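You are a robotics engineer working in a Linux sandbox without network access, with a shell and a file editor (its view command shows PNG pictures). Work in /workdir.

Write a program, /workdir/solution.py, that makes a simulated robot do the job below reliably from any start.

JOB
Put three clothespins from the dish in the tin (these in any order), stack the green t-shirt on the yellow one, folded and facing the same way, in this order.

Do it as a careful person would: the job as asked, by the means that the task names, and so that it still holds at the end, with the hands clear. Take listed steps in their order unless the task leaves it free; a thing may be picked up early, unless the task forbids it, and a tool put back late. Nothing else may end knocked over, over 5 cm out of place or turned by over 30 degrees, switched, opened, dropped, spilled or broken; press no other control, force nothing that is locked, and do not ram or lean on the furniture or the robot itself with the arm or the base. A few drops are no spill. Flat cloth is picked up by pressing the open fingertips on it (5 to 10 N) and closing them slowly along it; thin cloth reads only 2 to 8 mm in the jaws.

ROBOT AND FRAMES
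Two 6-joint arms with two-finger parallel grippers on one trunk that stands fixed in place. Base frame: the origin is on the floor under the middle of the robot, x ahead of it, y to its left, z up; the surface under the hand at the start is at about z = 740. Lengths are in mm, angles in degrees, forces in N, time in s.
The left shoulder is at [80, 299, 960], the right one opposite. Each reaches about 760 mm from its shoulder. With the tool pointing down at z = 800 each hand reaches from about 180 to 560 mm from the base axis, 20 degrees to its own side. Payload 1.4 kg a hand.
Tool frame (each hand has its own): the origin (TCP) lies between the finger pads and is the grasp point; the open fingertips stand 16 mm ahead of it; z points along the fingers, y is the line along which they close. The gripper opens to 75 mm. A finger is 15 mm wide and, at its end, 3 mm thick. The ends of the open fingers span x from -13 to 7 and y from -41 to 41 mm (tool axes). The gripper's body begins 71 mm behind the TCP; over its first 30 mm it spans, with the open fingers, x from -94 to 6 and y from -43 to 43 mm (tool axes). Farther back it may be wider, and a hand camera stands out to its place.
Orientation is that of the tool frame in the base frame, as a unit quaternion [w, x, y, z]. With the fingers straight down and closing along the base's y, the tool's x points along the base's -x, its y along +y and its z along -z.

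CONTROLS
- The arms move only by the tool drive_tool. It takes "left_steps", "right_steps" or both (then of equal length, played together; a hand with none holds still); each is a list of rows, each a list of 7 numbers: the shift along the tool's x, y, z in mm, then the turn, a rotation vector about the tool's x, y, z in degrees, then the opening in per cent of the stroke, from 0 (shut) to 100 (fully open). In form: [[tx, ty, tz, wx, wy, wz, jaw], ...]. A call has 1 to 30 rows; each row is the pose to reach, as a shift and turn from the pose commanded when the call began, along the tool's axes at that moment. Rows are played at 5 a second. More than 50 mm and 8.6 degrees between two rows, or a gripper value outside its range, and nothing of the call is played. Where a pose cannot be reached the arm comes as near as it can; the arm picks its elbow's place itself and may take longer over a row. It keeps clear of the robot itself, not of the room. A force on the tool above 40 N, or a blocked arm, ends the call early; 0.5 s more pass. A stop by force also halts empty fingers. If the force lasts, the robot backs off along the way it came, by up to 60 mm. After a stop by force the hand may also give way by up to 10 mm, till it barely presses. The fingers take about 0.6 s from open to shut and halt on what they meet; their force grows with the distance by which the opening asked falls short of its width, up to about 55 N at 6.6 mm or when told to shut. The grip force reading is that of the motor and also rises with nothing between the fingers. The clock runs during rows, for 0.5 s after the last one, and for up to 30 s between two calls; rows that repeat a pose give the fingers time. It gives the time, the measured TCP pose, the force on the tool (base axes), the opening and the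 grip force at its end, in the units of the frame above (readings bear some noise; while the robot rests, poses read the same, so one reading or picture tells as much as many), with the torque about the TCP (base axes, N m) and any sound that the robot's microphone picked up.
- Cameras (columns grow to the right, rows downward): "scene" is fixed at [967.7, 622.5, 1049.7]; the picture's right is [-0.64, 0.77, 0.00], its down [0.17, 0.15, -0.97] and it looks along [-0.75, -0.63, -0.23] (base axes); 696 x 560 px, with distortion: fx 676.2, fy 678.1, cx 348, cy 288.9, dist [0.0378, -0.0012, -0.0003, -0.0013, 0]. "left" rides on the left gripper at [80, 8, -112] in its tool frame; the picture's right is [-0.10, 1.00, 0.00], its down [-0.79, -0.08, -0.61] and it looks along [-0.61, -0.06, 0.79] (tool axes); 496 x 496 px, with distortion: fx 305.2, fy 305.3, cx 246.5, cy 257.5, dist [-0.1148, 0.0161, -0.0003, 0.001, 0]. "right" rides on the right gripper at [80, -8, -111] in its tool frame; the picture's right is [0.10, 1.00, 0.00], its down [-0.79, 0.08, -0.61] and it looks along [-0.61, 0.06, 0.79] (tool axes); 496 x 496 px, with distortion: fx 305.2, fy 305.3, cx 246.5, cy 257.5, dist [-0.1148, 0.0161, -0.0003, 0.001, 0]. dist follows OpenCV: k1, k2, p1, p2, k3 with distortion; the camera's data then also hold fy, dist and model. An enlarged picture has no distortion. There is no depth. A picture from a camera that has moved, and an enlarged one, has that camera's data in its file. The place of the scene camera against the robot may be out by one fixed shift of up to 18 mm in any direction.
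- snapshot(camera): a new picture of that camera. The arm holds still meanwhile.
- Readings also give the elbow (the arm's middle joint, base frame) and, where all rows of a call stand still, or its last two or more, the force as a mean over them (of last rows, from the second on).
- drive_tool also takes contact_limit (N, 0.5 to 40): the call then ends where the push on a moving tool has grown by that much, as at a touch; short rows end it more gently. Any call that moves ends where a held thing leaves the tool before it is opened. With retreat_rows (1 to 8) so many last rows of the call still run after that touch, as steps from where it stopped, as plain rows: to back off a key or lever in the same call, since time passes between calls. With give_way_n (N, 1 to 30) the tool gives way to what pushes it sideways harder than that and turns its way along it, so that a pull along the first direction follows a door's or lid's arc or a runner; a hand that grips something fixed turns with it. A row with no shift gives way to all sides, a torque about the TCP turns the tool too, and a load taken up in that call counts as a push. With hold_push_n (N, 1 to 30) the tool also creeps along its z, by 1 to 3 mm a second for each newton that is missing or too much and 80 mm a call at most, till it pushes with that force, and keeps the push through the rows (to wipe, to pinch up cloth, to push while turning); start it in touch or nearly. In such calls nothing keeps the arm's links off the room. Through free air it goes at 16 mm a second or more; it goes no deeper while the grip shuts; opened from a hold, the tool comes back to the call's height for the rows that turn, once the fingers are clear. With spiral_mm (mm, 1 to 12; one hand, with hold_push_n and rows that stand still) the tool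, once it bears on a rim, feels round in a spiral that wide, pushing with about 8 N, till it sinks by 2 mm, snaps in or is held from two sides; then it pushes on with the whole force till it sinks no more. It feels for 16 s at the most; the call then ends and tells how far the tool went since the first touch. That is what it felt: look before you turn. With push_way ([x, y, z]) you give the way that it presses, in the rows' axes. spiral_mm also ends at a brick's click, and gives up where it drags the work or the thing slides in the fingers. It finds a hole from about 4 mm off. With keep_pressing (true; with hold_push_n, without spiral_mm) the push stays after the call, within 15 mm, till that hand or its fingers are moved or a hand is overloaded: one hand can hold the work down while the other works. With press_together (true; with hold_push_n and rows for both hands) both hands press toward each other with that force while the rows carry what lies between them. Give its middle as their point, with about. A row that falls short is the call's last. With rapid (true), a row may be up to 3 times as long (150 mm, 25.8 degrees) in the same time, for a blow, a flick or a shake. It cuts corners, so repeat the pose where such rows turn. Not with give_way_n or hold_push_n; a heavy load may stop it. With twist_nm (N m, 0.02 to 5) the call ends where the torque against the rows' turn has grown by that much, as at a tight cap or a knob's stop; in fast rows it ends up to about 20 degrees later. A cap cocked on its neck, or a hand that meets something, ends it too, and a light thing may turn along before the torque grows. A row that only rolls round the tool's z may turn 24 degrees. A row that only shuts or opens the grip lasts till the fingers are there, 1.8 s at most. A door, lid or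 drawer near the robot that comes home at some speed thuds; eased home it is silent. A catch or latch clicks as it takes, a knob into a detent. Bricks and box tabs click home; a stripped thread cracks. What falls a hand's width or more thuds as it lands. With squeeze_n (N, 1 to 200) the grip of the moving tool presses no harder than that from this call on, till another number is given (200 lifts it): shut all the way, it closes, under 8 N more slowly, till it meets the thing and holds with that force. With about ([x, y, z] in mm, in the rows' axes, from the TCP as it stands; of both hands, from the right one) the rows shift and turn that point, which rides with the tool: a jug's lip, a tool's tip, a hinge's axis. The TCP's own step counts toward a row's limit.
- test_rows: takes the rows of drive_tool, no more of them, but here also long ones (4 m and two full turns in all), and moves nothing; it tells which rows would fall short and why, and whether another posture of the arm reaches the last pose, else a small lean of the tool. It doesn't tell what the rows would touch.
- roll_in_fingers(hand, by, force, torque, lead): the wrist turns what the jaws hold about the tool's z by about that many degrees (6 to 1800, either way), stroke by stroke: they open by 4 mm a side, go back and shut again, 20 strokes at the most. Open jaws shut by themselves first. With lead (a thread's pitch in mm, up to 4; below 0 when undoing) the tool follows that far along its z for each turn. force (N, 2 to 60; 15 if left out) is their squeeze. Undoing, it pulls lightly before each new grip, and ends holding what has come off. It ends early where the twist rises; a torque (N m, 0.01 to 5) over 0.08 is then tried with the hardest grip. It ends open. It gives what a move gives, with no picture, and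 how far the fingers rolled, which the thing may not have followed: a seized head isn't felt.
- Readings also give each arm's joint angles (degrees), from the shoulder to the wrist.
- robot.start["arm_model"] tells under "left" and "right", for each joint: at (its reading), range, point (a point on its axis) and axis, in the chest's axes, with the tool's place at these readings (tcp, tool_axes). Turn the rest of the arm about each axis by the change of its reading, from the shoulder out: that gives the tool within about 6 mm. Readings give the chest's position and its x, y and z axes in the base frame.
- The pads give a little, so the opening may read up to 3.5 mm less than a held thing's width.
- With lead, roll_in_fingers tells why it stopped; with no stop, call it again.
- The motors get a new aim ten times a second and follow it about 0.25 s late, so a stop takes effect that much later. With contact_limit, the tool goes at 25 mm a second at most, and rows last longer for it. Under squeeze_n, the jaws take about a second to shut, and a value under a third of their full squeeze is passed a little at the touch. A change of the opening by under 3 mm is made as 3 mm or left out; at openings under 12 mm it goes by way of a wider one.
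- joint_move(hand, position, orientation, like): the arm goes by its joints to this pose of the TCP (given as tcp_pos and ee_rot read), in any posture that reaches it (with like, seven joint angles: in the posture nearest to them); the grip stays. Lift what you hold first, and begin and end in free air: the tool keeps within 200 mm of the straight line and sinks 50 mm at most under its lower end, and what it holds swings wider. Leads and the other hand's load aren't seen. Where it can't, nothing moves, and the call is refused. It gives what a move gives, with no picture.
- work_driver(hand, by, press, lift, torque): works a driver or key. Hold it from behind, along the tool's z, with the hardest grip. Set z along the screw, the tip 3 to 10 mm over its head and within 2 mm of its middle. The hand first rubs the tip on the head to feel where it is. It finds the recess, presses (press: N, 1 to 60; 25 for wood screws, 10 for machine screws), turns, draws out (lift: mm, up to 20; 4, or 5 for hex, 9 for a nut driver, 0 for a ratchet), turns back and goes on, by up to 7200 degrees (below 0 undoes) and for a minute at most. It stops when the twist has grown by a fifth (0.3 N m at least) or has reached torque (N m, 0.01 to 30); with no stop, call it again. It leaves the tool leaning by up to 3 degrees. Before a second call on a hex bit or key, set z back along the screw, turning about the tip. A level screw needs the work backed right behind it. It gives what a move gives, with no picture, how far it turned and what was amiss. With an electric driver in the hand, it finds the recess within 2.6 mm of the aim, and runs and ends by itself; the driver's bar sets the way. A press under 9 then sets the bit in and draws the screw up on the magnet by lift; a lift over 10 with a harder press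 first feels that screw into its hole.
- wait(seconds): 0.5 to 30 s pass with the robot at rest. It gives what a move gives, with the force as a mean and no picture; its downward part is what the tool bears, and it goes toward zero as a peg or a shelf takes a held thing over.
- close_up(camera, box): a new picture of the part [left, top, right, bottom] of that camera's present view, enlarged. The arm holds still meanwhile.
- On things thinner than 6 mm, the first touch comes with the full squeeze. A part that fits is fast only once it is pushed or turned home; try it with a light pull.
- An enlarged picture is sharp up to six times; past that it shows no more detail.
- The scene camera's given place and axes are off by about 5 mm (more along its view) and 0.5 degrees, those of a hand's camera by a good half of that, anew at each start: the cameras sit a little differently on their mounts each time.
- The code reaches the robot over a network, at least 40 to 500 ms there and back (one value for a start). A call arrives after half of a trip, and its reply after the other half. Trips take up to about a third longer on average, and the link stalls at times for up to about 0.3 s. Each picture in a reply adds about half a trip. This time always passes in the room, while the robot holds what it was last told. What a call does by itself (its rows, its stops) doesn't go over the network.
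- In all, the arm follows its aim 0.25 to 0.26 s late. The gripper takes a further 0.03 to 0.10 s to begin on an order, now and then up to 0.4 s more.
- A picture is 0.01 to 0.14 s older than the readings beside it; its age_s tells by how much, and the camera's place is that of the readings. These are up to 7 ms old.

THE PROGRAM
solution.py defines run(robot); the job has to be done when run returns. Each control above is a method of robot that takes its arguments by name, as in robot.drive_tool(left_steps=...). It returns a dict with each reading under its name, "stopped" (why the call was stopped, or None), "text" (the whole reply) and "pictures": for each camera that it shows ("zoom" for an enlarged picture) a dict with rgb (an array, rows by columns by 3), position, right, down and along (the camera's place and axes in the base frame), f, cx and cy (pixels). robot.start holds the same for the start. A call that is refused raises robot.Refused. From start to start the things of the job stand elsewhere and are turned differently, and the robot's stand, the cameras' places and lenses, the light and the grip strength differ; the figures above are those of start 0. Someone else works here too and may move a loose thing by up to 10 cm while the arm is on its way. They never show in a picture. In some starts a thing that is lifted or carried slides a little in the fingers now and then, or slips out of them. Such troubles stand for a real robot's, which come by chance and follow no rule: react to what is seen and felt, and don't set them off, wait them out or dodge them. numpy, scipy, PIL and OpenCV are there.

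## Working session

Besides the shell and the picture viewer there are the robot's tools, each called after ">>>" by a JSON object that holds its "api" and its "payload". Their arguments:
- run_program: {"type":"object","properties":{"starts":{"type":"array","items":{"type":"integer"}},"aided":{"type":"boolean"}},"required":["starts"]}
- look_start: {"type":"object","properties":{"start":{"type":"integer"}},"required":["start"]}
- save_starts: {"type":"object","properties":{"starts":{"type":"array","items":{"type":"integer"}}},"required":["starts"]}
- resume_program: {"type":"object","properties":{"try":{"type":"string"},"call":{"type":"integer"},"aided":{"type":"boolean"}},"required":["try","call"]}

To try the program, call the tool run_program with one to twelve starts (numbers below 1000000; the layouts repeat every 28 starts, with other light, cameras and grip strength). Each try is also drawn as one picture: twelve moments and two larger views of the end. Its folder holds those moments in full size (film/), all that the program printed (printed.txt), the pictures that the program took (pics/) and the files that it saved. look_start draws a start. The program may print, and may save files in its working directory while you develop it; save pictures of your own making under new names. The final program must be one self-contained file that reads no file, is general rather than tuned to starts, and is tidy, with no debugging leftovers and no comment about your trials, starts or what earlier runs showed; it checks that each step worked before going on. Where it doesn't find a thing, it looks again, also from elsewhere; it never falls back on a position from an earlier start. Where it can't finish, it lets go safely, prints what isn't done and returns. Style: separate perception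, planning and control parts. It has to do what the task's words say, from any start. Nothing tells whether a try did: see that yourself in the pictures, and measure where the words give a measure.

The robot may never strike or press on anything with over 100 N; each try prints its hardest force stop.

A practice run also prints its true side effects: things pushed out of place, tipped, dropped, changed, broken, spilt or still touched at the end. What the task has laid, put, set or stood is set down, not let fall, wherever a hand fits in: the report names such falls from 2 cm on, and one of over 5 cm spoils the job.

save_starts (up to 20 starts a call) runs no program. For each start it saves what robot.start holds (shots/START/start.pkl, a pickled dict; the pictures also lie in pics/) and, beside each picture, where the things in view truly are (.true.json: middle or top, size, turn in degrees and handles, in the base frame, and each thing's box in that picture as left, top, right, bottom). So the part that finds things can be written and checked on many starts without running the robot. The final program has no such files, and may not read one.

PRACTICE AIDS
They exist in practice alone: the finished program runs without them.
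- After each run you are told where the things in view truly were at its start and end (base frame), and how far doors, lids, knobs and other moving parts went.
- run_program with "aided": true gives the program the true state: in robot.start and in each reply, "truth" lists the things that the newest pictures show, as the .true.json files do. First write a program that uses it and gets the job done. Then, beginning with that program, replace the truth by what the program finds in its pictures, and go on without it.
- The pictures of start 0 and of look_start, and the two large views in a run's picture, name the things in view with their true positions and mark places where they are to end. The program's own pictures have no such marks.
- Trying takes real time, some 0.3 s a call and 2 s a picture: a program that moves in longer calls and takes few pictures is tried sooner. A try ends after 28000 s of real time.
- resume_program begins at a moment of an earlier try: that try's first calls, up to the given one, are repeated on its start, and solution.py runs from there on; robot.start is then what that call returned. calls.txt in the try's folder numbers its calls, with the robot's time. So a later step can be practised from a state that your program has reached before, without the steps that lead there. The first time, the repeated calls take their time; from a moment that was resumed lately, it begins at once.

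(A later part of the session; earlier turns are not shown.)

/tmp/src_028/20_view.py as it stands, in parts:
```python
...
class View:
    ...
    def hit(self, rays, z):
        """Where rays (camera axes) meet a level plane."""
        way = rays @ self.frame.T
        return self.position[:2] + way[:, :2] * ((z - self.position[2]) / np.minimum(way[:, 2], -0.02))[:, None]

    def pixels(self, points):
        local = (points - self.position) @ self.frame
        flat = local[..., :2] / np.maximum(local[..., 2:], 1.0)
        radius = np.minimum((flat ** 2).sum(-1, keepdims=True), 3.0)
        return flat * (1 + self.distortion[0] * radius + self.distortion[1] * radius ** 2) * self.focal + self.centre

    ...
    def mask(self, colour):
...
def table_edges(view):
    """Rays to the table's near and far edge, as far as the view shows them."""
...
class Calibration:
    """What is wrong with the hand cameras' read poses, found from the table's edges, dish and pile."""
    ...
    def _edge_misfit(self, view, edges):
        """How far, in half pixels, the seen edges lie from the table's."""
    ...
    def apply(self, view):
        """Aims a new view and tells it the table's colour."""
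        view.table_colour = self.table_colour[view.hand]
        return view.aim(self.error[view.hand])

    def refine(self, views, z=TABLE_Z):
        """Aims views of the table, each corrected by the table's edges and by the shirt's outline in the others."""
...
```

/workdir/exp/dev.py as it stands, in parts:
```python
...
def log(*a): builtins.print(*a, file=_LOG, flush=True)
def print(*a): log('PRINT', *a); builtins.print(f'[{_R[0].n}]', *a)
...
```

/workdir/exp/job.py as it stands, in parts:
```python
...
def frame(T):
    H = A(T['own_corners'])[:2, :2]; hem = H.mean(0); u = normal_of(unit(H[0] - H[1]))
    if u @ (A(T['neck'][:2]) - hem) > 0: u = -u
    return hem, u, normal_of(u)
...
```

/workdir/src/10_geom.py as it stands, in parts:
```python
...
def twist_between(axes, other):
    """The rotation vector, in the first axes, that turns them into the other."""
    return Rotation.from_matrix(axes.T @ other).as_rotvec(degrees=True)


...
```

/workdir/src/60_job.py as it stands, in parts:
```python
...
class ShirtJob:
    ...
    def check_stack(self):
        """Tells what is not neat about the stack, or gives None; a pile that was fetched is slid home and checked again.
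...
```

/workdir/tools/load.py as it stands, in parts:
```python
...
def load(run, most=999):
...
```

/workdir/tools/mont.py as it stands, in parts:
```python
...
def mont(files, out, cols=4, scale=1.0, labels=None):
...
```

View /workdir/v/s1.jpg

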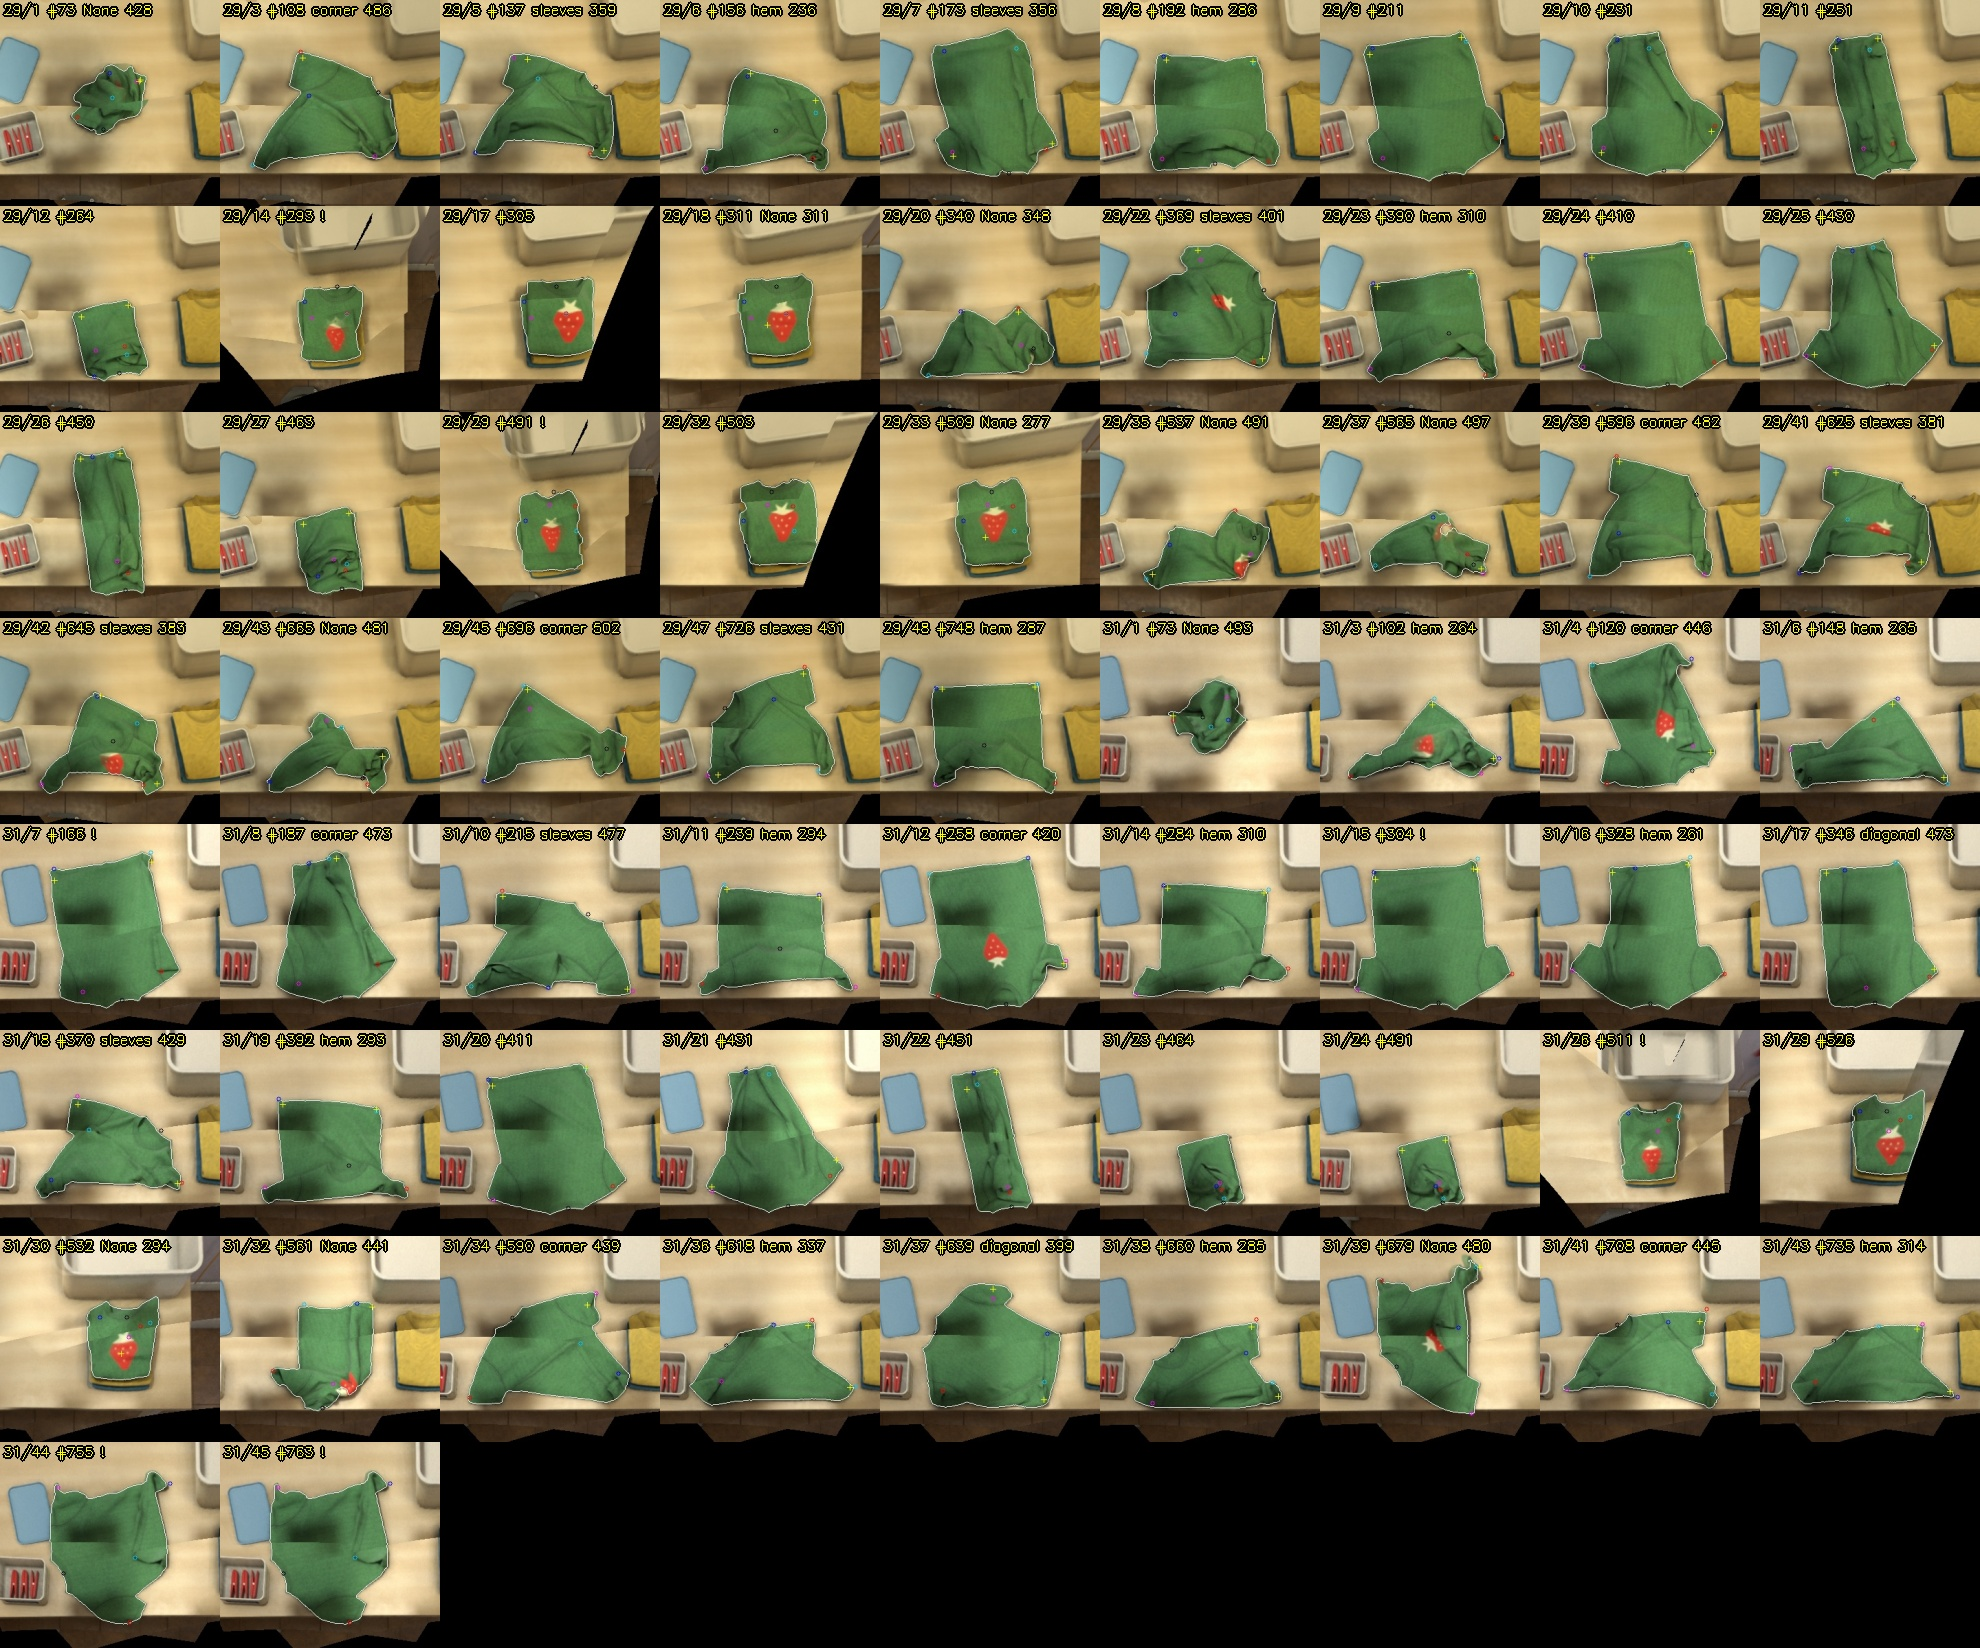

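View /workdir/v/s2.jpg

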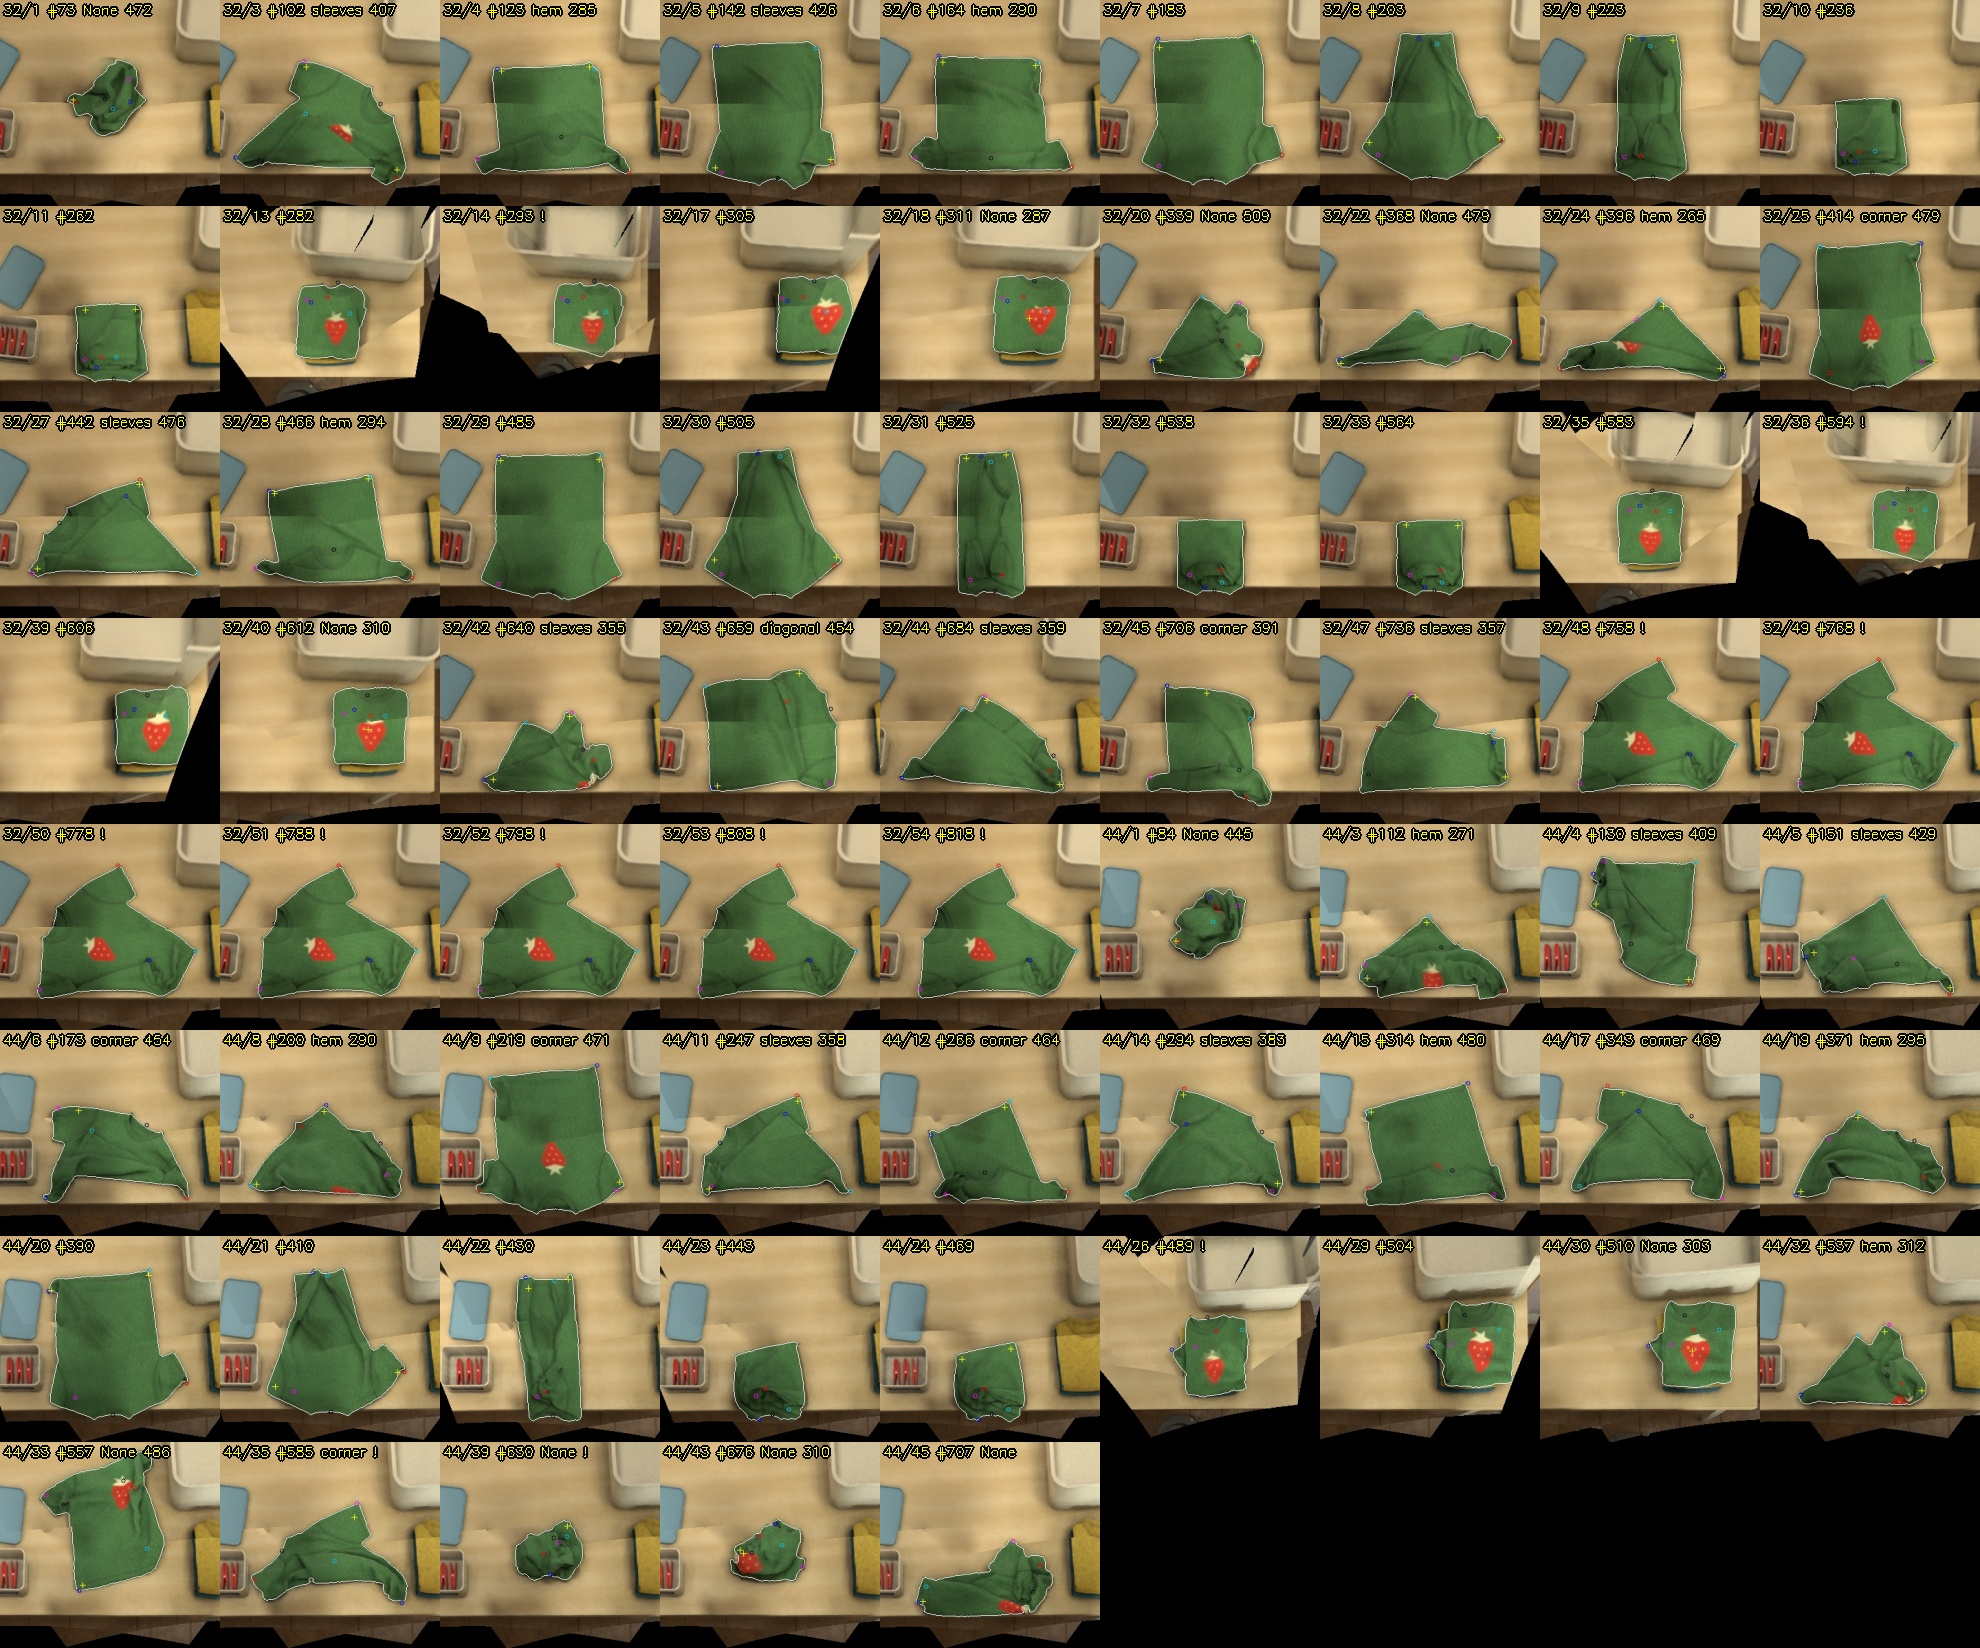

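```bash
cd /workdir && cat > /tmp/t15.py <<'E'
import sys,glob,cv2,re; sys.path.insert(0,'/workdir/tools'); from mont import mont
ims=[];L=[]
key=lambda f:int(re.search(r'(\d+)',f.split('/')[-1]).group(1))
for R in sys.argv[1:]:
    F=sorted(glob.glob(R+'/top*check_stack.jpg'),key=key)
    for a,b in zip(F,F[1:]):
        if key(b)==key(a)+1:
            for f in (a,b):
                im=cv2.imread(f); ims.append(cv2.resize(im[80:290,60:310],None,fx=1.3,fy=1.3)); L.append(R.split('/')[-1][2:]+' '+str(key(f)))
mont(ims,'v/p.jpg',6,1.0,L)
E
python3 /tmp/t15.py runs/029_* runs/028_start54 runs/028_start4[0-8]; grep -n "LOOK 3[56]" -B8 runs/029_start32/log.txt | cut -c1-150 | tail -22
```

```text
602-#572 t=940.4 real=4313 stack/turn_onto_pile r30 L [ 387. -260.  854.] w6.2 F1 R [ 403. -424.  853.] w6.7 F4 
603-#573 t=941.7 real=4327 stack/turn_onto_pile r3 L [ 356. -265.  821.] w6.4 F8 R [ 367. -428.  813.] w6.7 F3 
604-#574 t=944.1 real=4344 turn_onto_pile/let_go r9 L [ 326. -209.  979.] w30.4 F1 R [ 353. -472.  980.] w29.8 F5 
605-#575 t=947.6 real=4346 views_of_pile/make_room r14 L [ 297.  385. 1003.] w75.0 F3 
606-#576 t=950.8 real=4349 views_of_pile/view_from r13 R [ 354. -344. 1000.] w74.7 F3 
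607-#578 t=952.9 real=4353 views_of_pile/view_from r6 R [ 464. -266.  970.] w74.7 F3 
608-#580 t=955.1 real=4355 views_of_pile/view_from r7 R [ 537. -332.  930.] w74.7 F3 
609-#582 t=957.3 real=4358 views_of_pile/view_from r7 R [ 472. -406.  968.] w74.7 F5 
610:LOOK 35 check_stack call 583 area 38212 middle [ 440.3 -339.1] emblem 3004 {'own_corners': [[507.0, -310.0, 789.0], [491.0, -398.0, 795.0], [491.0
--
612-SHAPE [64. 30. 17. 22.] [213.1 190.7] turn -3 jut 3.5 fill 0.94 print 3004.0 [-37.8   0.3]
613-#584 t=961.2 real=4362 return_pile/push_pile r11 R [ 422. -205.  817.] w74.7 F2 
614-#585 t=965.2 real=4387 return_pile/push_pile r17 R [ 424. -346.  763.] w74.7 F3 
615-#586 t=966.8 real=4391 return_pile/push_pile r5 R [ 425. -319.  948.] w74.7 F2 
616-#587 t=970.2 real=4394 views_of_pile/view_from r14 R [ 358. -453. 1000.] w74.7 F3 
617-#589 t=972.5 real=4396 views_of_pile/view_from r7 R [ 469. -374.  971.] w74.7 F4 
618-#591 t=974.7 real=4398 views_of_pile/view_from r7 R [ 544. -439.  929.] w74.7 F5 
619-#593 t=977.0 real=4401 views_of_pile/view_from r7 R [ 478. -514.  970.] w74.7 F2 
620:LOOK 36 check_stack call 594 area 34756 middle [ 455.9 -444.6] emblem 2724 {'own_corners': [[513.0, -412.0, 788.0], [494.0, -501.0, 795.0], [495.0
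```

View /workdir/v/p.jpg

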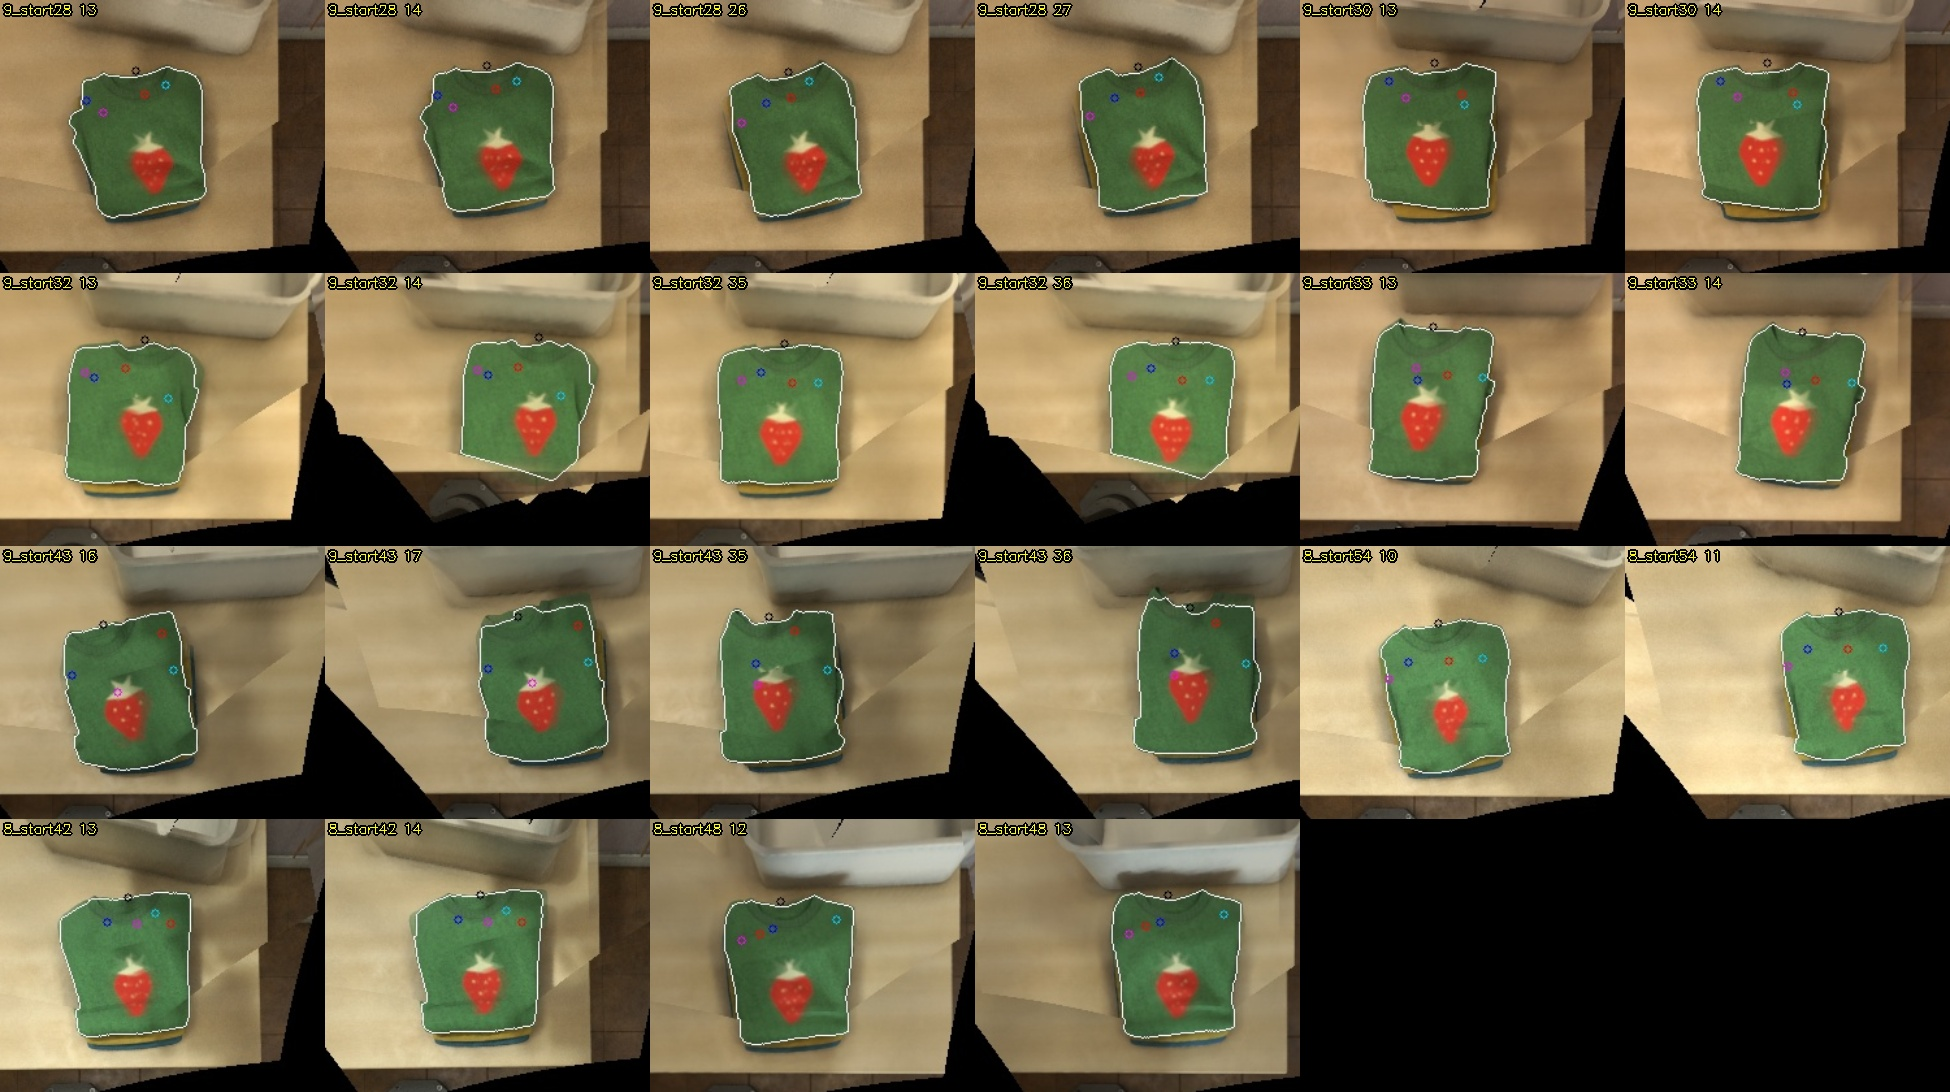

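```bash
cd /workdir && sed -n '/^class Calibration/,$p' src/20_view.py; grep -n "^def \|^class " src/20_view.py; sed -n 20,60p tools/load.py
```

```text
class Calibration:
    """What is wrong with the hand cameras' read poses, found from the table's edges, dish and pile."""

    ERROR_SPREAD = np.array([4.0, 4.0, 4.0, 2.5, 2.5, 2.5])
    SLACK = 0.3
    BY_POSTURE = np.array([0.9, 1.5, 0.9])

    def __init__(self, views):
        self.error = {hand: np.zeros(6) for hand in HANDS}
        self.table = None       # near edge, far edge and turn
        self.sightings = [s for view in views for s in (sight(view, "blue"), sight(view, "yellow")) if s is not None]
        self.table_colour = {hand: np.median([v.table_colour for v in views if v.hand == hand], axis=0) for hand in HANDS}
        self._drop_partly_hidden()
        edges = [table_edges(view) for view in views]

        def misfit(x, scale):
            self.error = {"left": x[:6] * self.ERROR_SPREAD, "right": x[6:12] * self.ERROR_SPREAD}
            near = 260 + 100 * x[12]
            self.table = np.array([near, near + TABLE_DEPTH + 5 * x[13], 6 * x[14]])
            parts = []
            for k, view in enumerate(views):
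                view.aim(self.error[view.hand], x[15 + 3 * k:18 + 3 * k] * self.SLACK)
                parts.append(self._edge_misfit(view, edges[k]))
            for colour in LANDMARKS:
                group = [s for s in self.sightings if s.colour == colour]
                if len(group) > 1:
                    middles, valid = np.array([s.middles() for s in group]), np.array([s.valid for s in group])
                    mean = (middles * valid).sum(0) / np.maximum(valid.sum(0), 1)
                    parts.append((middles - mean)[valid] / 2.0)
            return np.concatenate([soft(np.concatenate(parts), scale), x])

        x = np.zeros(15 + 3 * len(views))
        for scale in (20.0, 4.0, 1.5):
            x = least_squares(misfit, x, args=(scale,), max_nfev=8).x
        self.residual = float(np.median(np.abs(misfit(x, 1.5)[:-len(x)])))

    def _drop_partly_hidden(self):
        for colour in LANDMARKS:
            group = [s for s in self.sightings if s.colour == colour]
            if len(group) > 2:
                widths = np.ma.array([s.widths() for s in group], mask=[~s.valid for s in group])
                usual = np.ma.median(widths, axis=0).filled(1.0)
                for s in group:
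                    s.valid &= np.abs(s.widths() / usual - 1) < 0.15

    def _edge_misfit(self, view, edges):
        """How far, in half pixels, the seen edges lie from the table's."""
        parts = [np.zeros(0)]
        for name, rays in edges.items():
            anchor = np.array([self.table[0 if name == "near" else 1], 0.0, TABLE_Z])
            plane = unit(np.cross(anchor - view.position, np.append(heading(90 + self.table[2]), 0.0)))
            parts.append(rays @ view.frame.T @ plane * view.focal[0] * 2)
        return np.concatenate(parts)

    def apply(self, view):
        """Aims a new view and tells it the table's colour."""
        view.table_colour = self.table_colour[view.hand]
        return view.aim(self.error[view.hand])

    def refine(self, views, z=TABLE_Z):
        """Aims views of the table, each corrected by the table's edges and by the shirt's outline in the others."""
        edges = [table_edges(self.apply(view)) for view in views]
        pairs = list(permutations([Outline(view) for view in views], 2)) if len(views) > 1 else []

        def misfit(x, scale, shared):
            for view, slack in zip(views, x.reshape(-1, 3)):
                view.aim(self.error[view.hand], slack * self.BY_POSTURE)
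            parts = [self._edge_misfit(view, seen) / 2 for view, seen in zip(views, edges)]
            parts += [other.distances(one.points(z)[seen]) / 8 for (one, other), seen in zip(pairs, shared)]
            return np.concatenate([soft(np.concatenate(parts), scale), x])

        x = np.zeros(3 * len(views))
        for scale in (5.0, 1.0):
            shared = [sample(other.view, other.inner, one.points(z)) for one, other in pairs]
            x = least_squares(misfit, x, args=(scale, shared), max_nfev=8).x
            misfit(x, scale, shared)
        return views

    def near_edge(self, y):
        return self.table[0] - y * np.tan(np.radians(self.table[2]))


def soft(residuals, scale):
    """Residuals whose squares grow only slowly past scale, so that outliers count little."""
    return np.sign(residuals) * scale * np.sqrt(np.log1p((residuals / scale) ** 2))


5:def gripper_parts(opening):
16:class View:
96:def sample(view, image, points):
105:def blobs(mask, least_area=20):
112:def disc(radius):
117:def grown(mask, radius):
121:def shrunk(mask, radius):
125:def outline_of(mask):
130:def filled(mask):
137:def shirt_masks(view):
149:def shirt_rim(view):
155:class Outline:
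179:class Sighting:
204:def sight(view, colour):
219:def table_edges(view):
253:class Calibration:
335:def soft(residuals, scale):
        for cam,p in pics.items():
            f=files[k]; k+=1
            if cam in HANDS and len(views)<most:
                assert cam in f,(f,cam)
                w,x,y,z=last[cam+'_ee_rot']
                v=View(cam,dict(p,rgb=cv2.imread(f)[...,::-1].copy()),np.array(last[cam+'_tcp_pos'],float),Rotation.from_quat([x,y,z,w]).as_matrix(),last[cam+'_joint angles'],last[cam+'_grip_width'])
                v.n=n+1; v.truth=rep.get('truth'); views.append(v)
    return views,truth
def ortho(views, z=745):
    acc, wt = 0, 0
    for v in views:
        w = from_above(v, cv2.distanceTransform(v.clear.astype(np.uint8), cv2.DIST_L2, 3).clip(0, 25) / 25, z)
        w = w * np.exp(-np.linalg.norm(GRID - v.position[:2], axis=-1) / 25.)
        acc = acc + from_above(v, v.rgb, z) * w[..., None]; wt = wt + w
    return np.ascontiguousarray((acc / np.maximum(wt, 1e-30)[..., None])[..., ::-1].astype(np.uint8))
```

```bash
cd /workdir && sed -n '219,252p' src/20_view.py; sed -n 16,60p src/20_view.py; grep -n "def scene_of\|scene.pkl" tools/*.py | head; cat > /tmp/t16.py <<'E'
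exec(open('/workdir/tools/load.py').read())
run='runs/029_start32'
views,truth=load(run)
S=pickle.load(open(run+'/scene.pkl','rb'))
cal=Calibration.__new__(Calibration); cal.error,cal.table,cal.table_colour=S['error'],S['table'],S['colour']
print(cal.table, cal.error)
ims=[]
for v in views:
    if v.n in (577,588,590,594):
        cal.apply(v); f0=v.frame.copy(); e=table_edges(v); print(v.n,{k:len(r) for k,r in e.items()}, {k:np.median(v.hit(r,740),axis=0) for k,r in e.items()})
        cal.refine([v]); print(twist_between(f0,v.frame))
        im=np.ascontiguousarray(v.rgb[...,::-1]); 
        for k,r in e.items():
            for p in v.pixels(np.column_stack([v.hit(r,740),np.full(len(r),740)])): cv2.circle(im,(int(p[0]),int(p[1])),2,(0,0,255) if k=='near' else (255,0,0),-1)
        ims.append(im[::-1,::-1].copy())
mont(ims,'v/p.jpg',4,0.8)
E
timeout 200 python3 /tmp/t16.py
```

```text
def table_edges(view):
    """Rays to the table's near and far edge, as far as the view shows them."""
    wood = view.mask("wood")
    rim = np.zeros(wood.shape, np.uint8)
    for blob in blobs(grown(shrunk(wood, 2), 2), 1500):
        cv2.polylines(rim, [outline_of(blob)], True, 1)
    rim[grown(~view.clear, 3)] = 0
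    rows, columns = np.nonzero(rim)
    if len(rows) < 50:
        return {}
    rays = view.rays(np.column_stack([columns, rows]))
    flat = view.hit(rays, TABLE_Z)
    rng, edges = np.random.default_rng(0), {}
    for name, (least, most) in EDGE_BANDS.items():
        band = np.flatnonzero((flat[:, 0] > least) & (flat[:, 0] < most))
        if len(band) < 80:
            continue
        first, second = rng.choice(band, (2, 300))
        run = flat[first] - flat[second]
        lengthwise = (np.abs(run[:, 1]) > 120) & (np.abs(run[:, 0]) < 0.3 * np.abs(run[:, 1]))
        if not lengthwise.any():
            continue
        planes = np.cross(rays[first], rays[second])[lengthwise]
        planes /= np.linalg.norm(planes, axis=1, keepdims=True)
        offsets = planes @ rays.T * view.focal[0]
        beyond = np.minimum((offsets > 4).mean(1), (offsets < -4).mean(1))
        support = (np.abs(offsets[:, band]) < 1.0) & (beyond < 0.04)[:, None]
        best = band[support[support.sum(1).argmax()]]
        if len(best) >= 80:
            best = best[np.argsort(flat[best, 1])]
            edges[name] = np.array([rays[part].mean(0) for part in np.array_split(best, 6)])
    return edges


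class View:
    """One picture of a hand camera, with the tool pose at which it was taken."""

    def __init__(self, hand, picture, point, axes, joints, opening):
        self.hand, self.rgb = hand, picture["rgb"]
        self.point, self.axes, self.joints = point, axes, joints
        self.read_position = np.array(picture["position"], float)
        self.read_frame = np.column_stack([picture["right"], picture["down"], picture["along"]])
        self.position, self.frame = self.read_position, self.read_frame
        self.focal = np.array([picture["f"], picture.get("fy", picture["f"])])
        self.centre = np.array([picture["cx"], picture["cy"]])
        self.distortion = np.array(picture.get("dist", np.zeros(5)), float)
        self.clear = self._clear_of_gripper(opening)
        self.table_colour = self._colours = None

    def _clear_of_gripper(self, opening):
        clear = np.ones(self.rgb.shape[:2], np.uint8)
        for part in gripper_parts(opening):
            corners = self.pixels(part @ self.axes.T + self.point).round().astype(np.int32)
            cv2.fillConvexPoly(clear, cv2.convexHull(corners), 0)
        clear = cv2.erode(clear, disc(8))
        clear[:2] = clear[-2:] = 0
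        clear[:, :2] = clear[:, -2:] = 0
        return clear > 0

    def aim(self, error, slack=None):
        """Corrects the camera's pose for the wrist's pitch, yaw and roll error and its mount."""
        before_roll = self.axes @ turn("z", SIDE[self.hand] * self.joints[-1])
        shift = twist(before_roll @ (error[:3] if slack is None else error[:3] + slack))
        self.frame = shift @ self.read_frame
        self.position = self.point + shift @ (self.read_position - self.point + self.axes @ error[3:6])
        return self

    def rays(self, pixels):
        matrix = np.array([[self.focal[0], 0, self.centre[0]], [0, self.focal[1], self.centre[1]], [0, 0, 1]])
        flat = cv2.undistortPoints(np.float64(pixels).reshape(-1, 1, 2), matrix, self.distortion)
        return np.column_stack([flat.reshape(-1, 2), np.ones(len(flat))])

    def hit(self, rays, z):
        """Where rays (camera axes) meet a level plane."""
        way = rays @ self.frame.T
        return self.position[:2] + way[:, :2] * ((z - self.position[2]) / np.minimum(way[:, 2], -0.02))[:, None]

    def pixels(self, points):
        local = (points - self.position) @ self.frame
tools/looks.py:3:def scene_of(run):
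tools/looks.py:4:    d=pickle.load(open(run+'/scene.pkl','rb')); sc=Scene.__new__(Scene); cal=sc.calibration=Calibration.__new__(Calibration)
tools/scenes.py:3:def scene_of(s):
[ 272.8 1103.3   -0.4] {'left': array([-0.6,  3. , -1. , -0.3,  3.8, -2.7]), 'right': array([ 0.8,  1.3, -2.4, -1.8, -0.5, -2.2])}
577 {'far': 6} {'far': array([ 701.8, -322.8])}
[-0.7 -0.1 -0.1]
588 {'far': 6} {'far': array([ 697.6, -383.2])}
[-19.3  -7.4  -4.7]
590 {} {}
[ 0. -0. -0.]
594 {} {}
[-0. -0. -0.]
```

View /workdir/v/p.jpg

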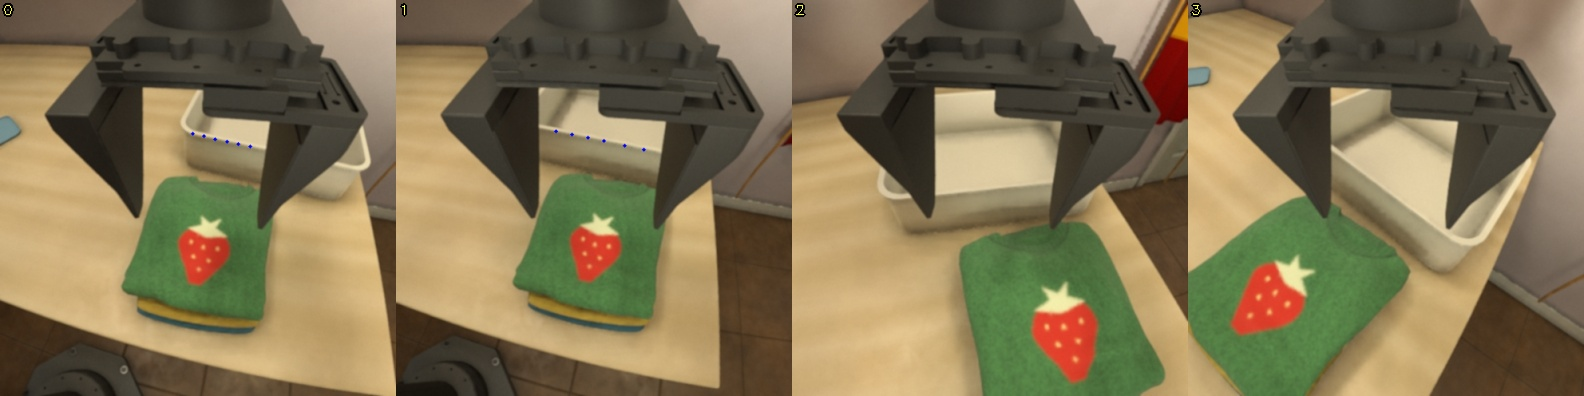

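```bash
cd /workdir && grep -n "EDGE_BANDS =\|TABLE_DEPTH =" src/20_view.py; sed -n 61,95p src/20_view.py; cat > /tmp/t16.py <<'E'
exec(open('/workdir/tools/load.py').read())
ims=[]
for run in sorted(glob.glob('runs/029_*')):
    views,truth=load(run,200)
    S=pickle.load(open(run+'/scene.pkl','rb'))
    cal=Calibration.__new__(Calibration); cal.error,cal.table,cal.table_colour=S['error'],S['table'],S['colour']
    ns=[int(l.split()[0][1:])+1 for l in open(run+'/log.txt') if 'views_of_pile/view_from' in l][:8:4]
    for v in views:
        if v.n in ns:
            cal.apply(v); f0=v.frame.copy(); e=table_edges(v); m={k:np.abs(cal._edge_misfit(v,{k:r})).mean().round() for k,r in e.items()}
            cal.refine([v]); print(run[-2:],v.n,m,twist_between(f0,v.frame))
            if 'near' not in e and len(ims)<4:
                im=np.ascontiguousarray(v.rgb[...,::-1]); im[v.mask('wood')]//=2; ims.append(im[::-1,::-1].copy())
mont(ims,'v/p.jpg',4,0.8)
E
timeout 400 python3 /tmp/t16.py
```

```text
175:TABLE_DEPTH = 830.0
176:EDGE_BANDS = {"near": (120.0, 400.0), "far": (680.0, 1500.0)}
        flat = local[..., :2] / np.maximum(local[..., 2:], 1.0)
        radius = np.minimum((flat ** 2).sum(-1, keepdims=True), 3.0)
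        return flat * (1 + self.distortion[0] * radius + self.distortion[1] * radius ** 2) * self.focal + self.centre

    def find_table_colour(self):
        smooth = self.rgb.astype(np.float32) + 4
        red, blue = np.log(smooth[..., 0] / smooth[..., 1]), np.log(smooth[..., 2] / smooth[..., 1])
        wood = self.clear & (red > -0.02) & (red < 0.36) & (blue < -0.12) & (blue > -0.58)
        if wood.sum() < 500:
            return np.array([190.0, 168.0, 125.0])
        wood &= smooth[..., 1] > 0.8 * np.percentile(smooth[wood, 1], 85)
        return np.median(smooth[wood], axis=0)

    def colours(self):
        """Redness, blueness and brightness of each pixel, measured against the table top."""
        if self._colours is None:
            if self.table_colour is None:
                self.table_colour = self.find_table_colour()
            shade = (cv2.GaussianBlur(self.rgb.astype(np.float32), (0, 0), 0.8) + 4) / self.table_colour
            self._colours = np.log(shade[..., 0] / shade[..., 1]), np.log(shade[..., 2] / shade[..., 1]), shade[..., 1]
        return self._colours

    def mask(self, colour):
        red, blue, light = self.colours()
        found = {
            "green": lambda: (red < -0.24) & (blue < 0.12),
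            "red": lambda: red > 0.5,
            "blue": lambda: (red < -0.2) & (blue > 0.22) & (light > 0.33),
            "yellow": lambda: (blue < -0.3) & (red > -0.1) & (red < 0.12 - 0.12 * blue) & (light > 0.4),
            "grey": lambda: (red > -0.19) & (red < 0.03) & (blue > 0.085) & (light > 0.4),
            "wood": lambda: (np.abs(red) < 0.12) & (blue > -0.25) & (blue < 0.13) & (light > 0.45),
        }[colour]()
        return found & self.clear


28 253 {'near': np.float64(3.0)} [-0.3 -0.1 -0. ]
28 264 {'near': np.float64(2.0)} [-0.2 -0.  -0.1]
29 267 {'near': np.float64(2.0)} [0.2 0.  0. ]
29 287 {'near': np.float64(2.0)} [ 0.1  0.1 -0.1]
30 256 {'near': np.float64(1.0), 'far': np.float64(172.0)} [-0.1 -0.   0.1]
30 267 {'near': np.float64(1.0), 'far': np.float64(174.0)} [-0.1 -0.1  0.1]
31 467 {'near': np.float64(11.0)} [1.1 0.4 0. ]
31 479 {'near': np.float64(5.0)} [ 0.5  0.3 -0.1]
32 239 {'far': np.float64(183.0)} [-19.2  -6.2  -3.8]
32 250 {'far': np.float64(182.0)} [-18.8  -3.   -2.2]
33 229 {'near': np.float64(6.0)} [ 0.5  0.2 -0.1]
33 240 {} [0. 0. 0.]
35 228 {'far': np.float64(171.0)} [-17.5  -1.2  -1. ]
35 248 {'near': np.float64(3.0), 'far': np.float64(179.0)} [ 0.3  0.2 -0.1]
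37 273 {} [-0.  0. -0.]
37 293 {} [-0. -0. -0.]
38 263 {'near': np.float64(1.0)} [-0.1 -0.  -0. ]
38 283 {'near': np.float64(1.0)} [-0.1 -0.1  0. ]
39 459 {'near': np.float64(3.0), 'far': np.float64(163.0)} [-0.3 -0.1  0.1]
39 479 {'near': np.float64(3.0), 'far': np.float64(165.0)} [-0.3 -0.   0. ]
43 312 {'near': np.float64(4.0)} [-0.3 -0.2 -0.1]
43 323 {'near': np.float64(5.0)} [-0.5 -0.1 -0.1]
44 446 {} [ 0. -0. -0.]
44 457 {} [ 0. -0.  0.]
```

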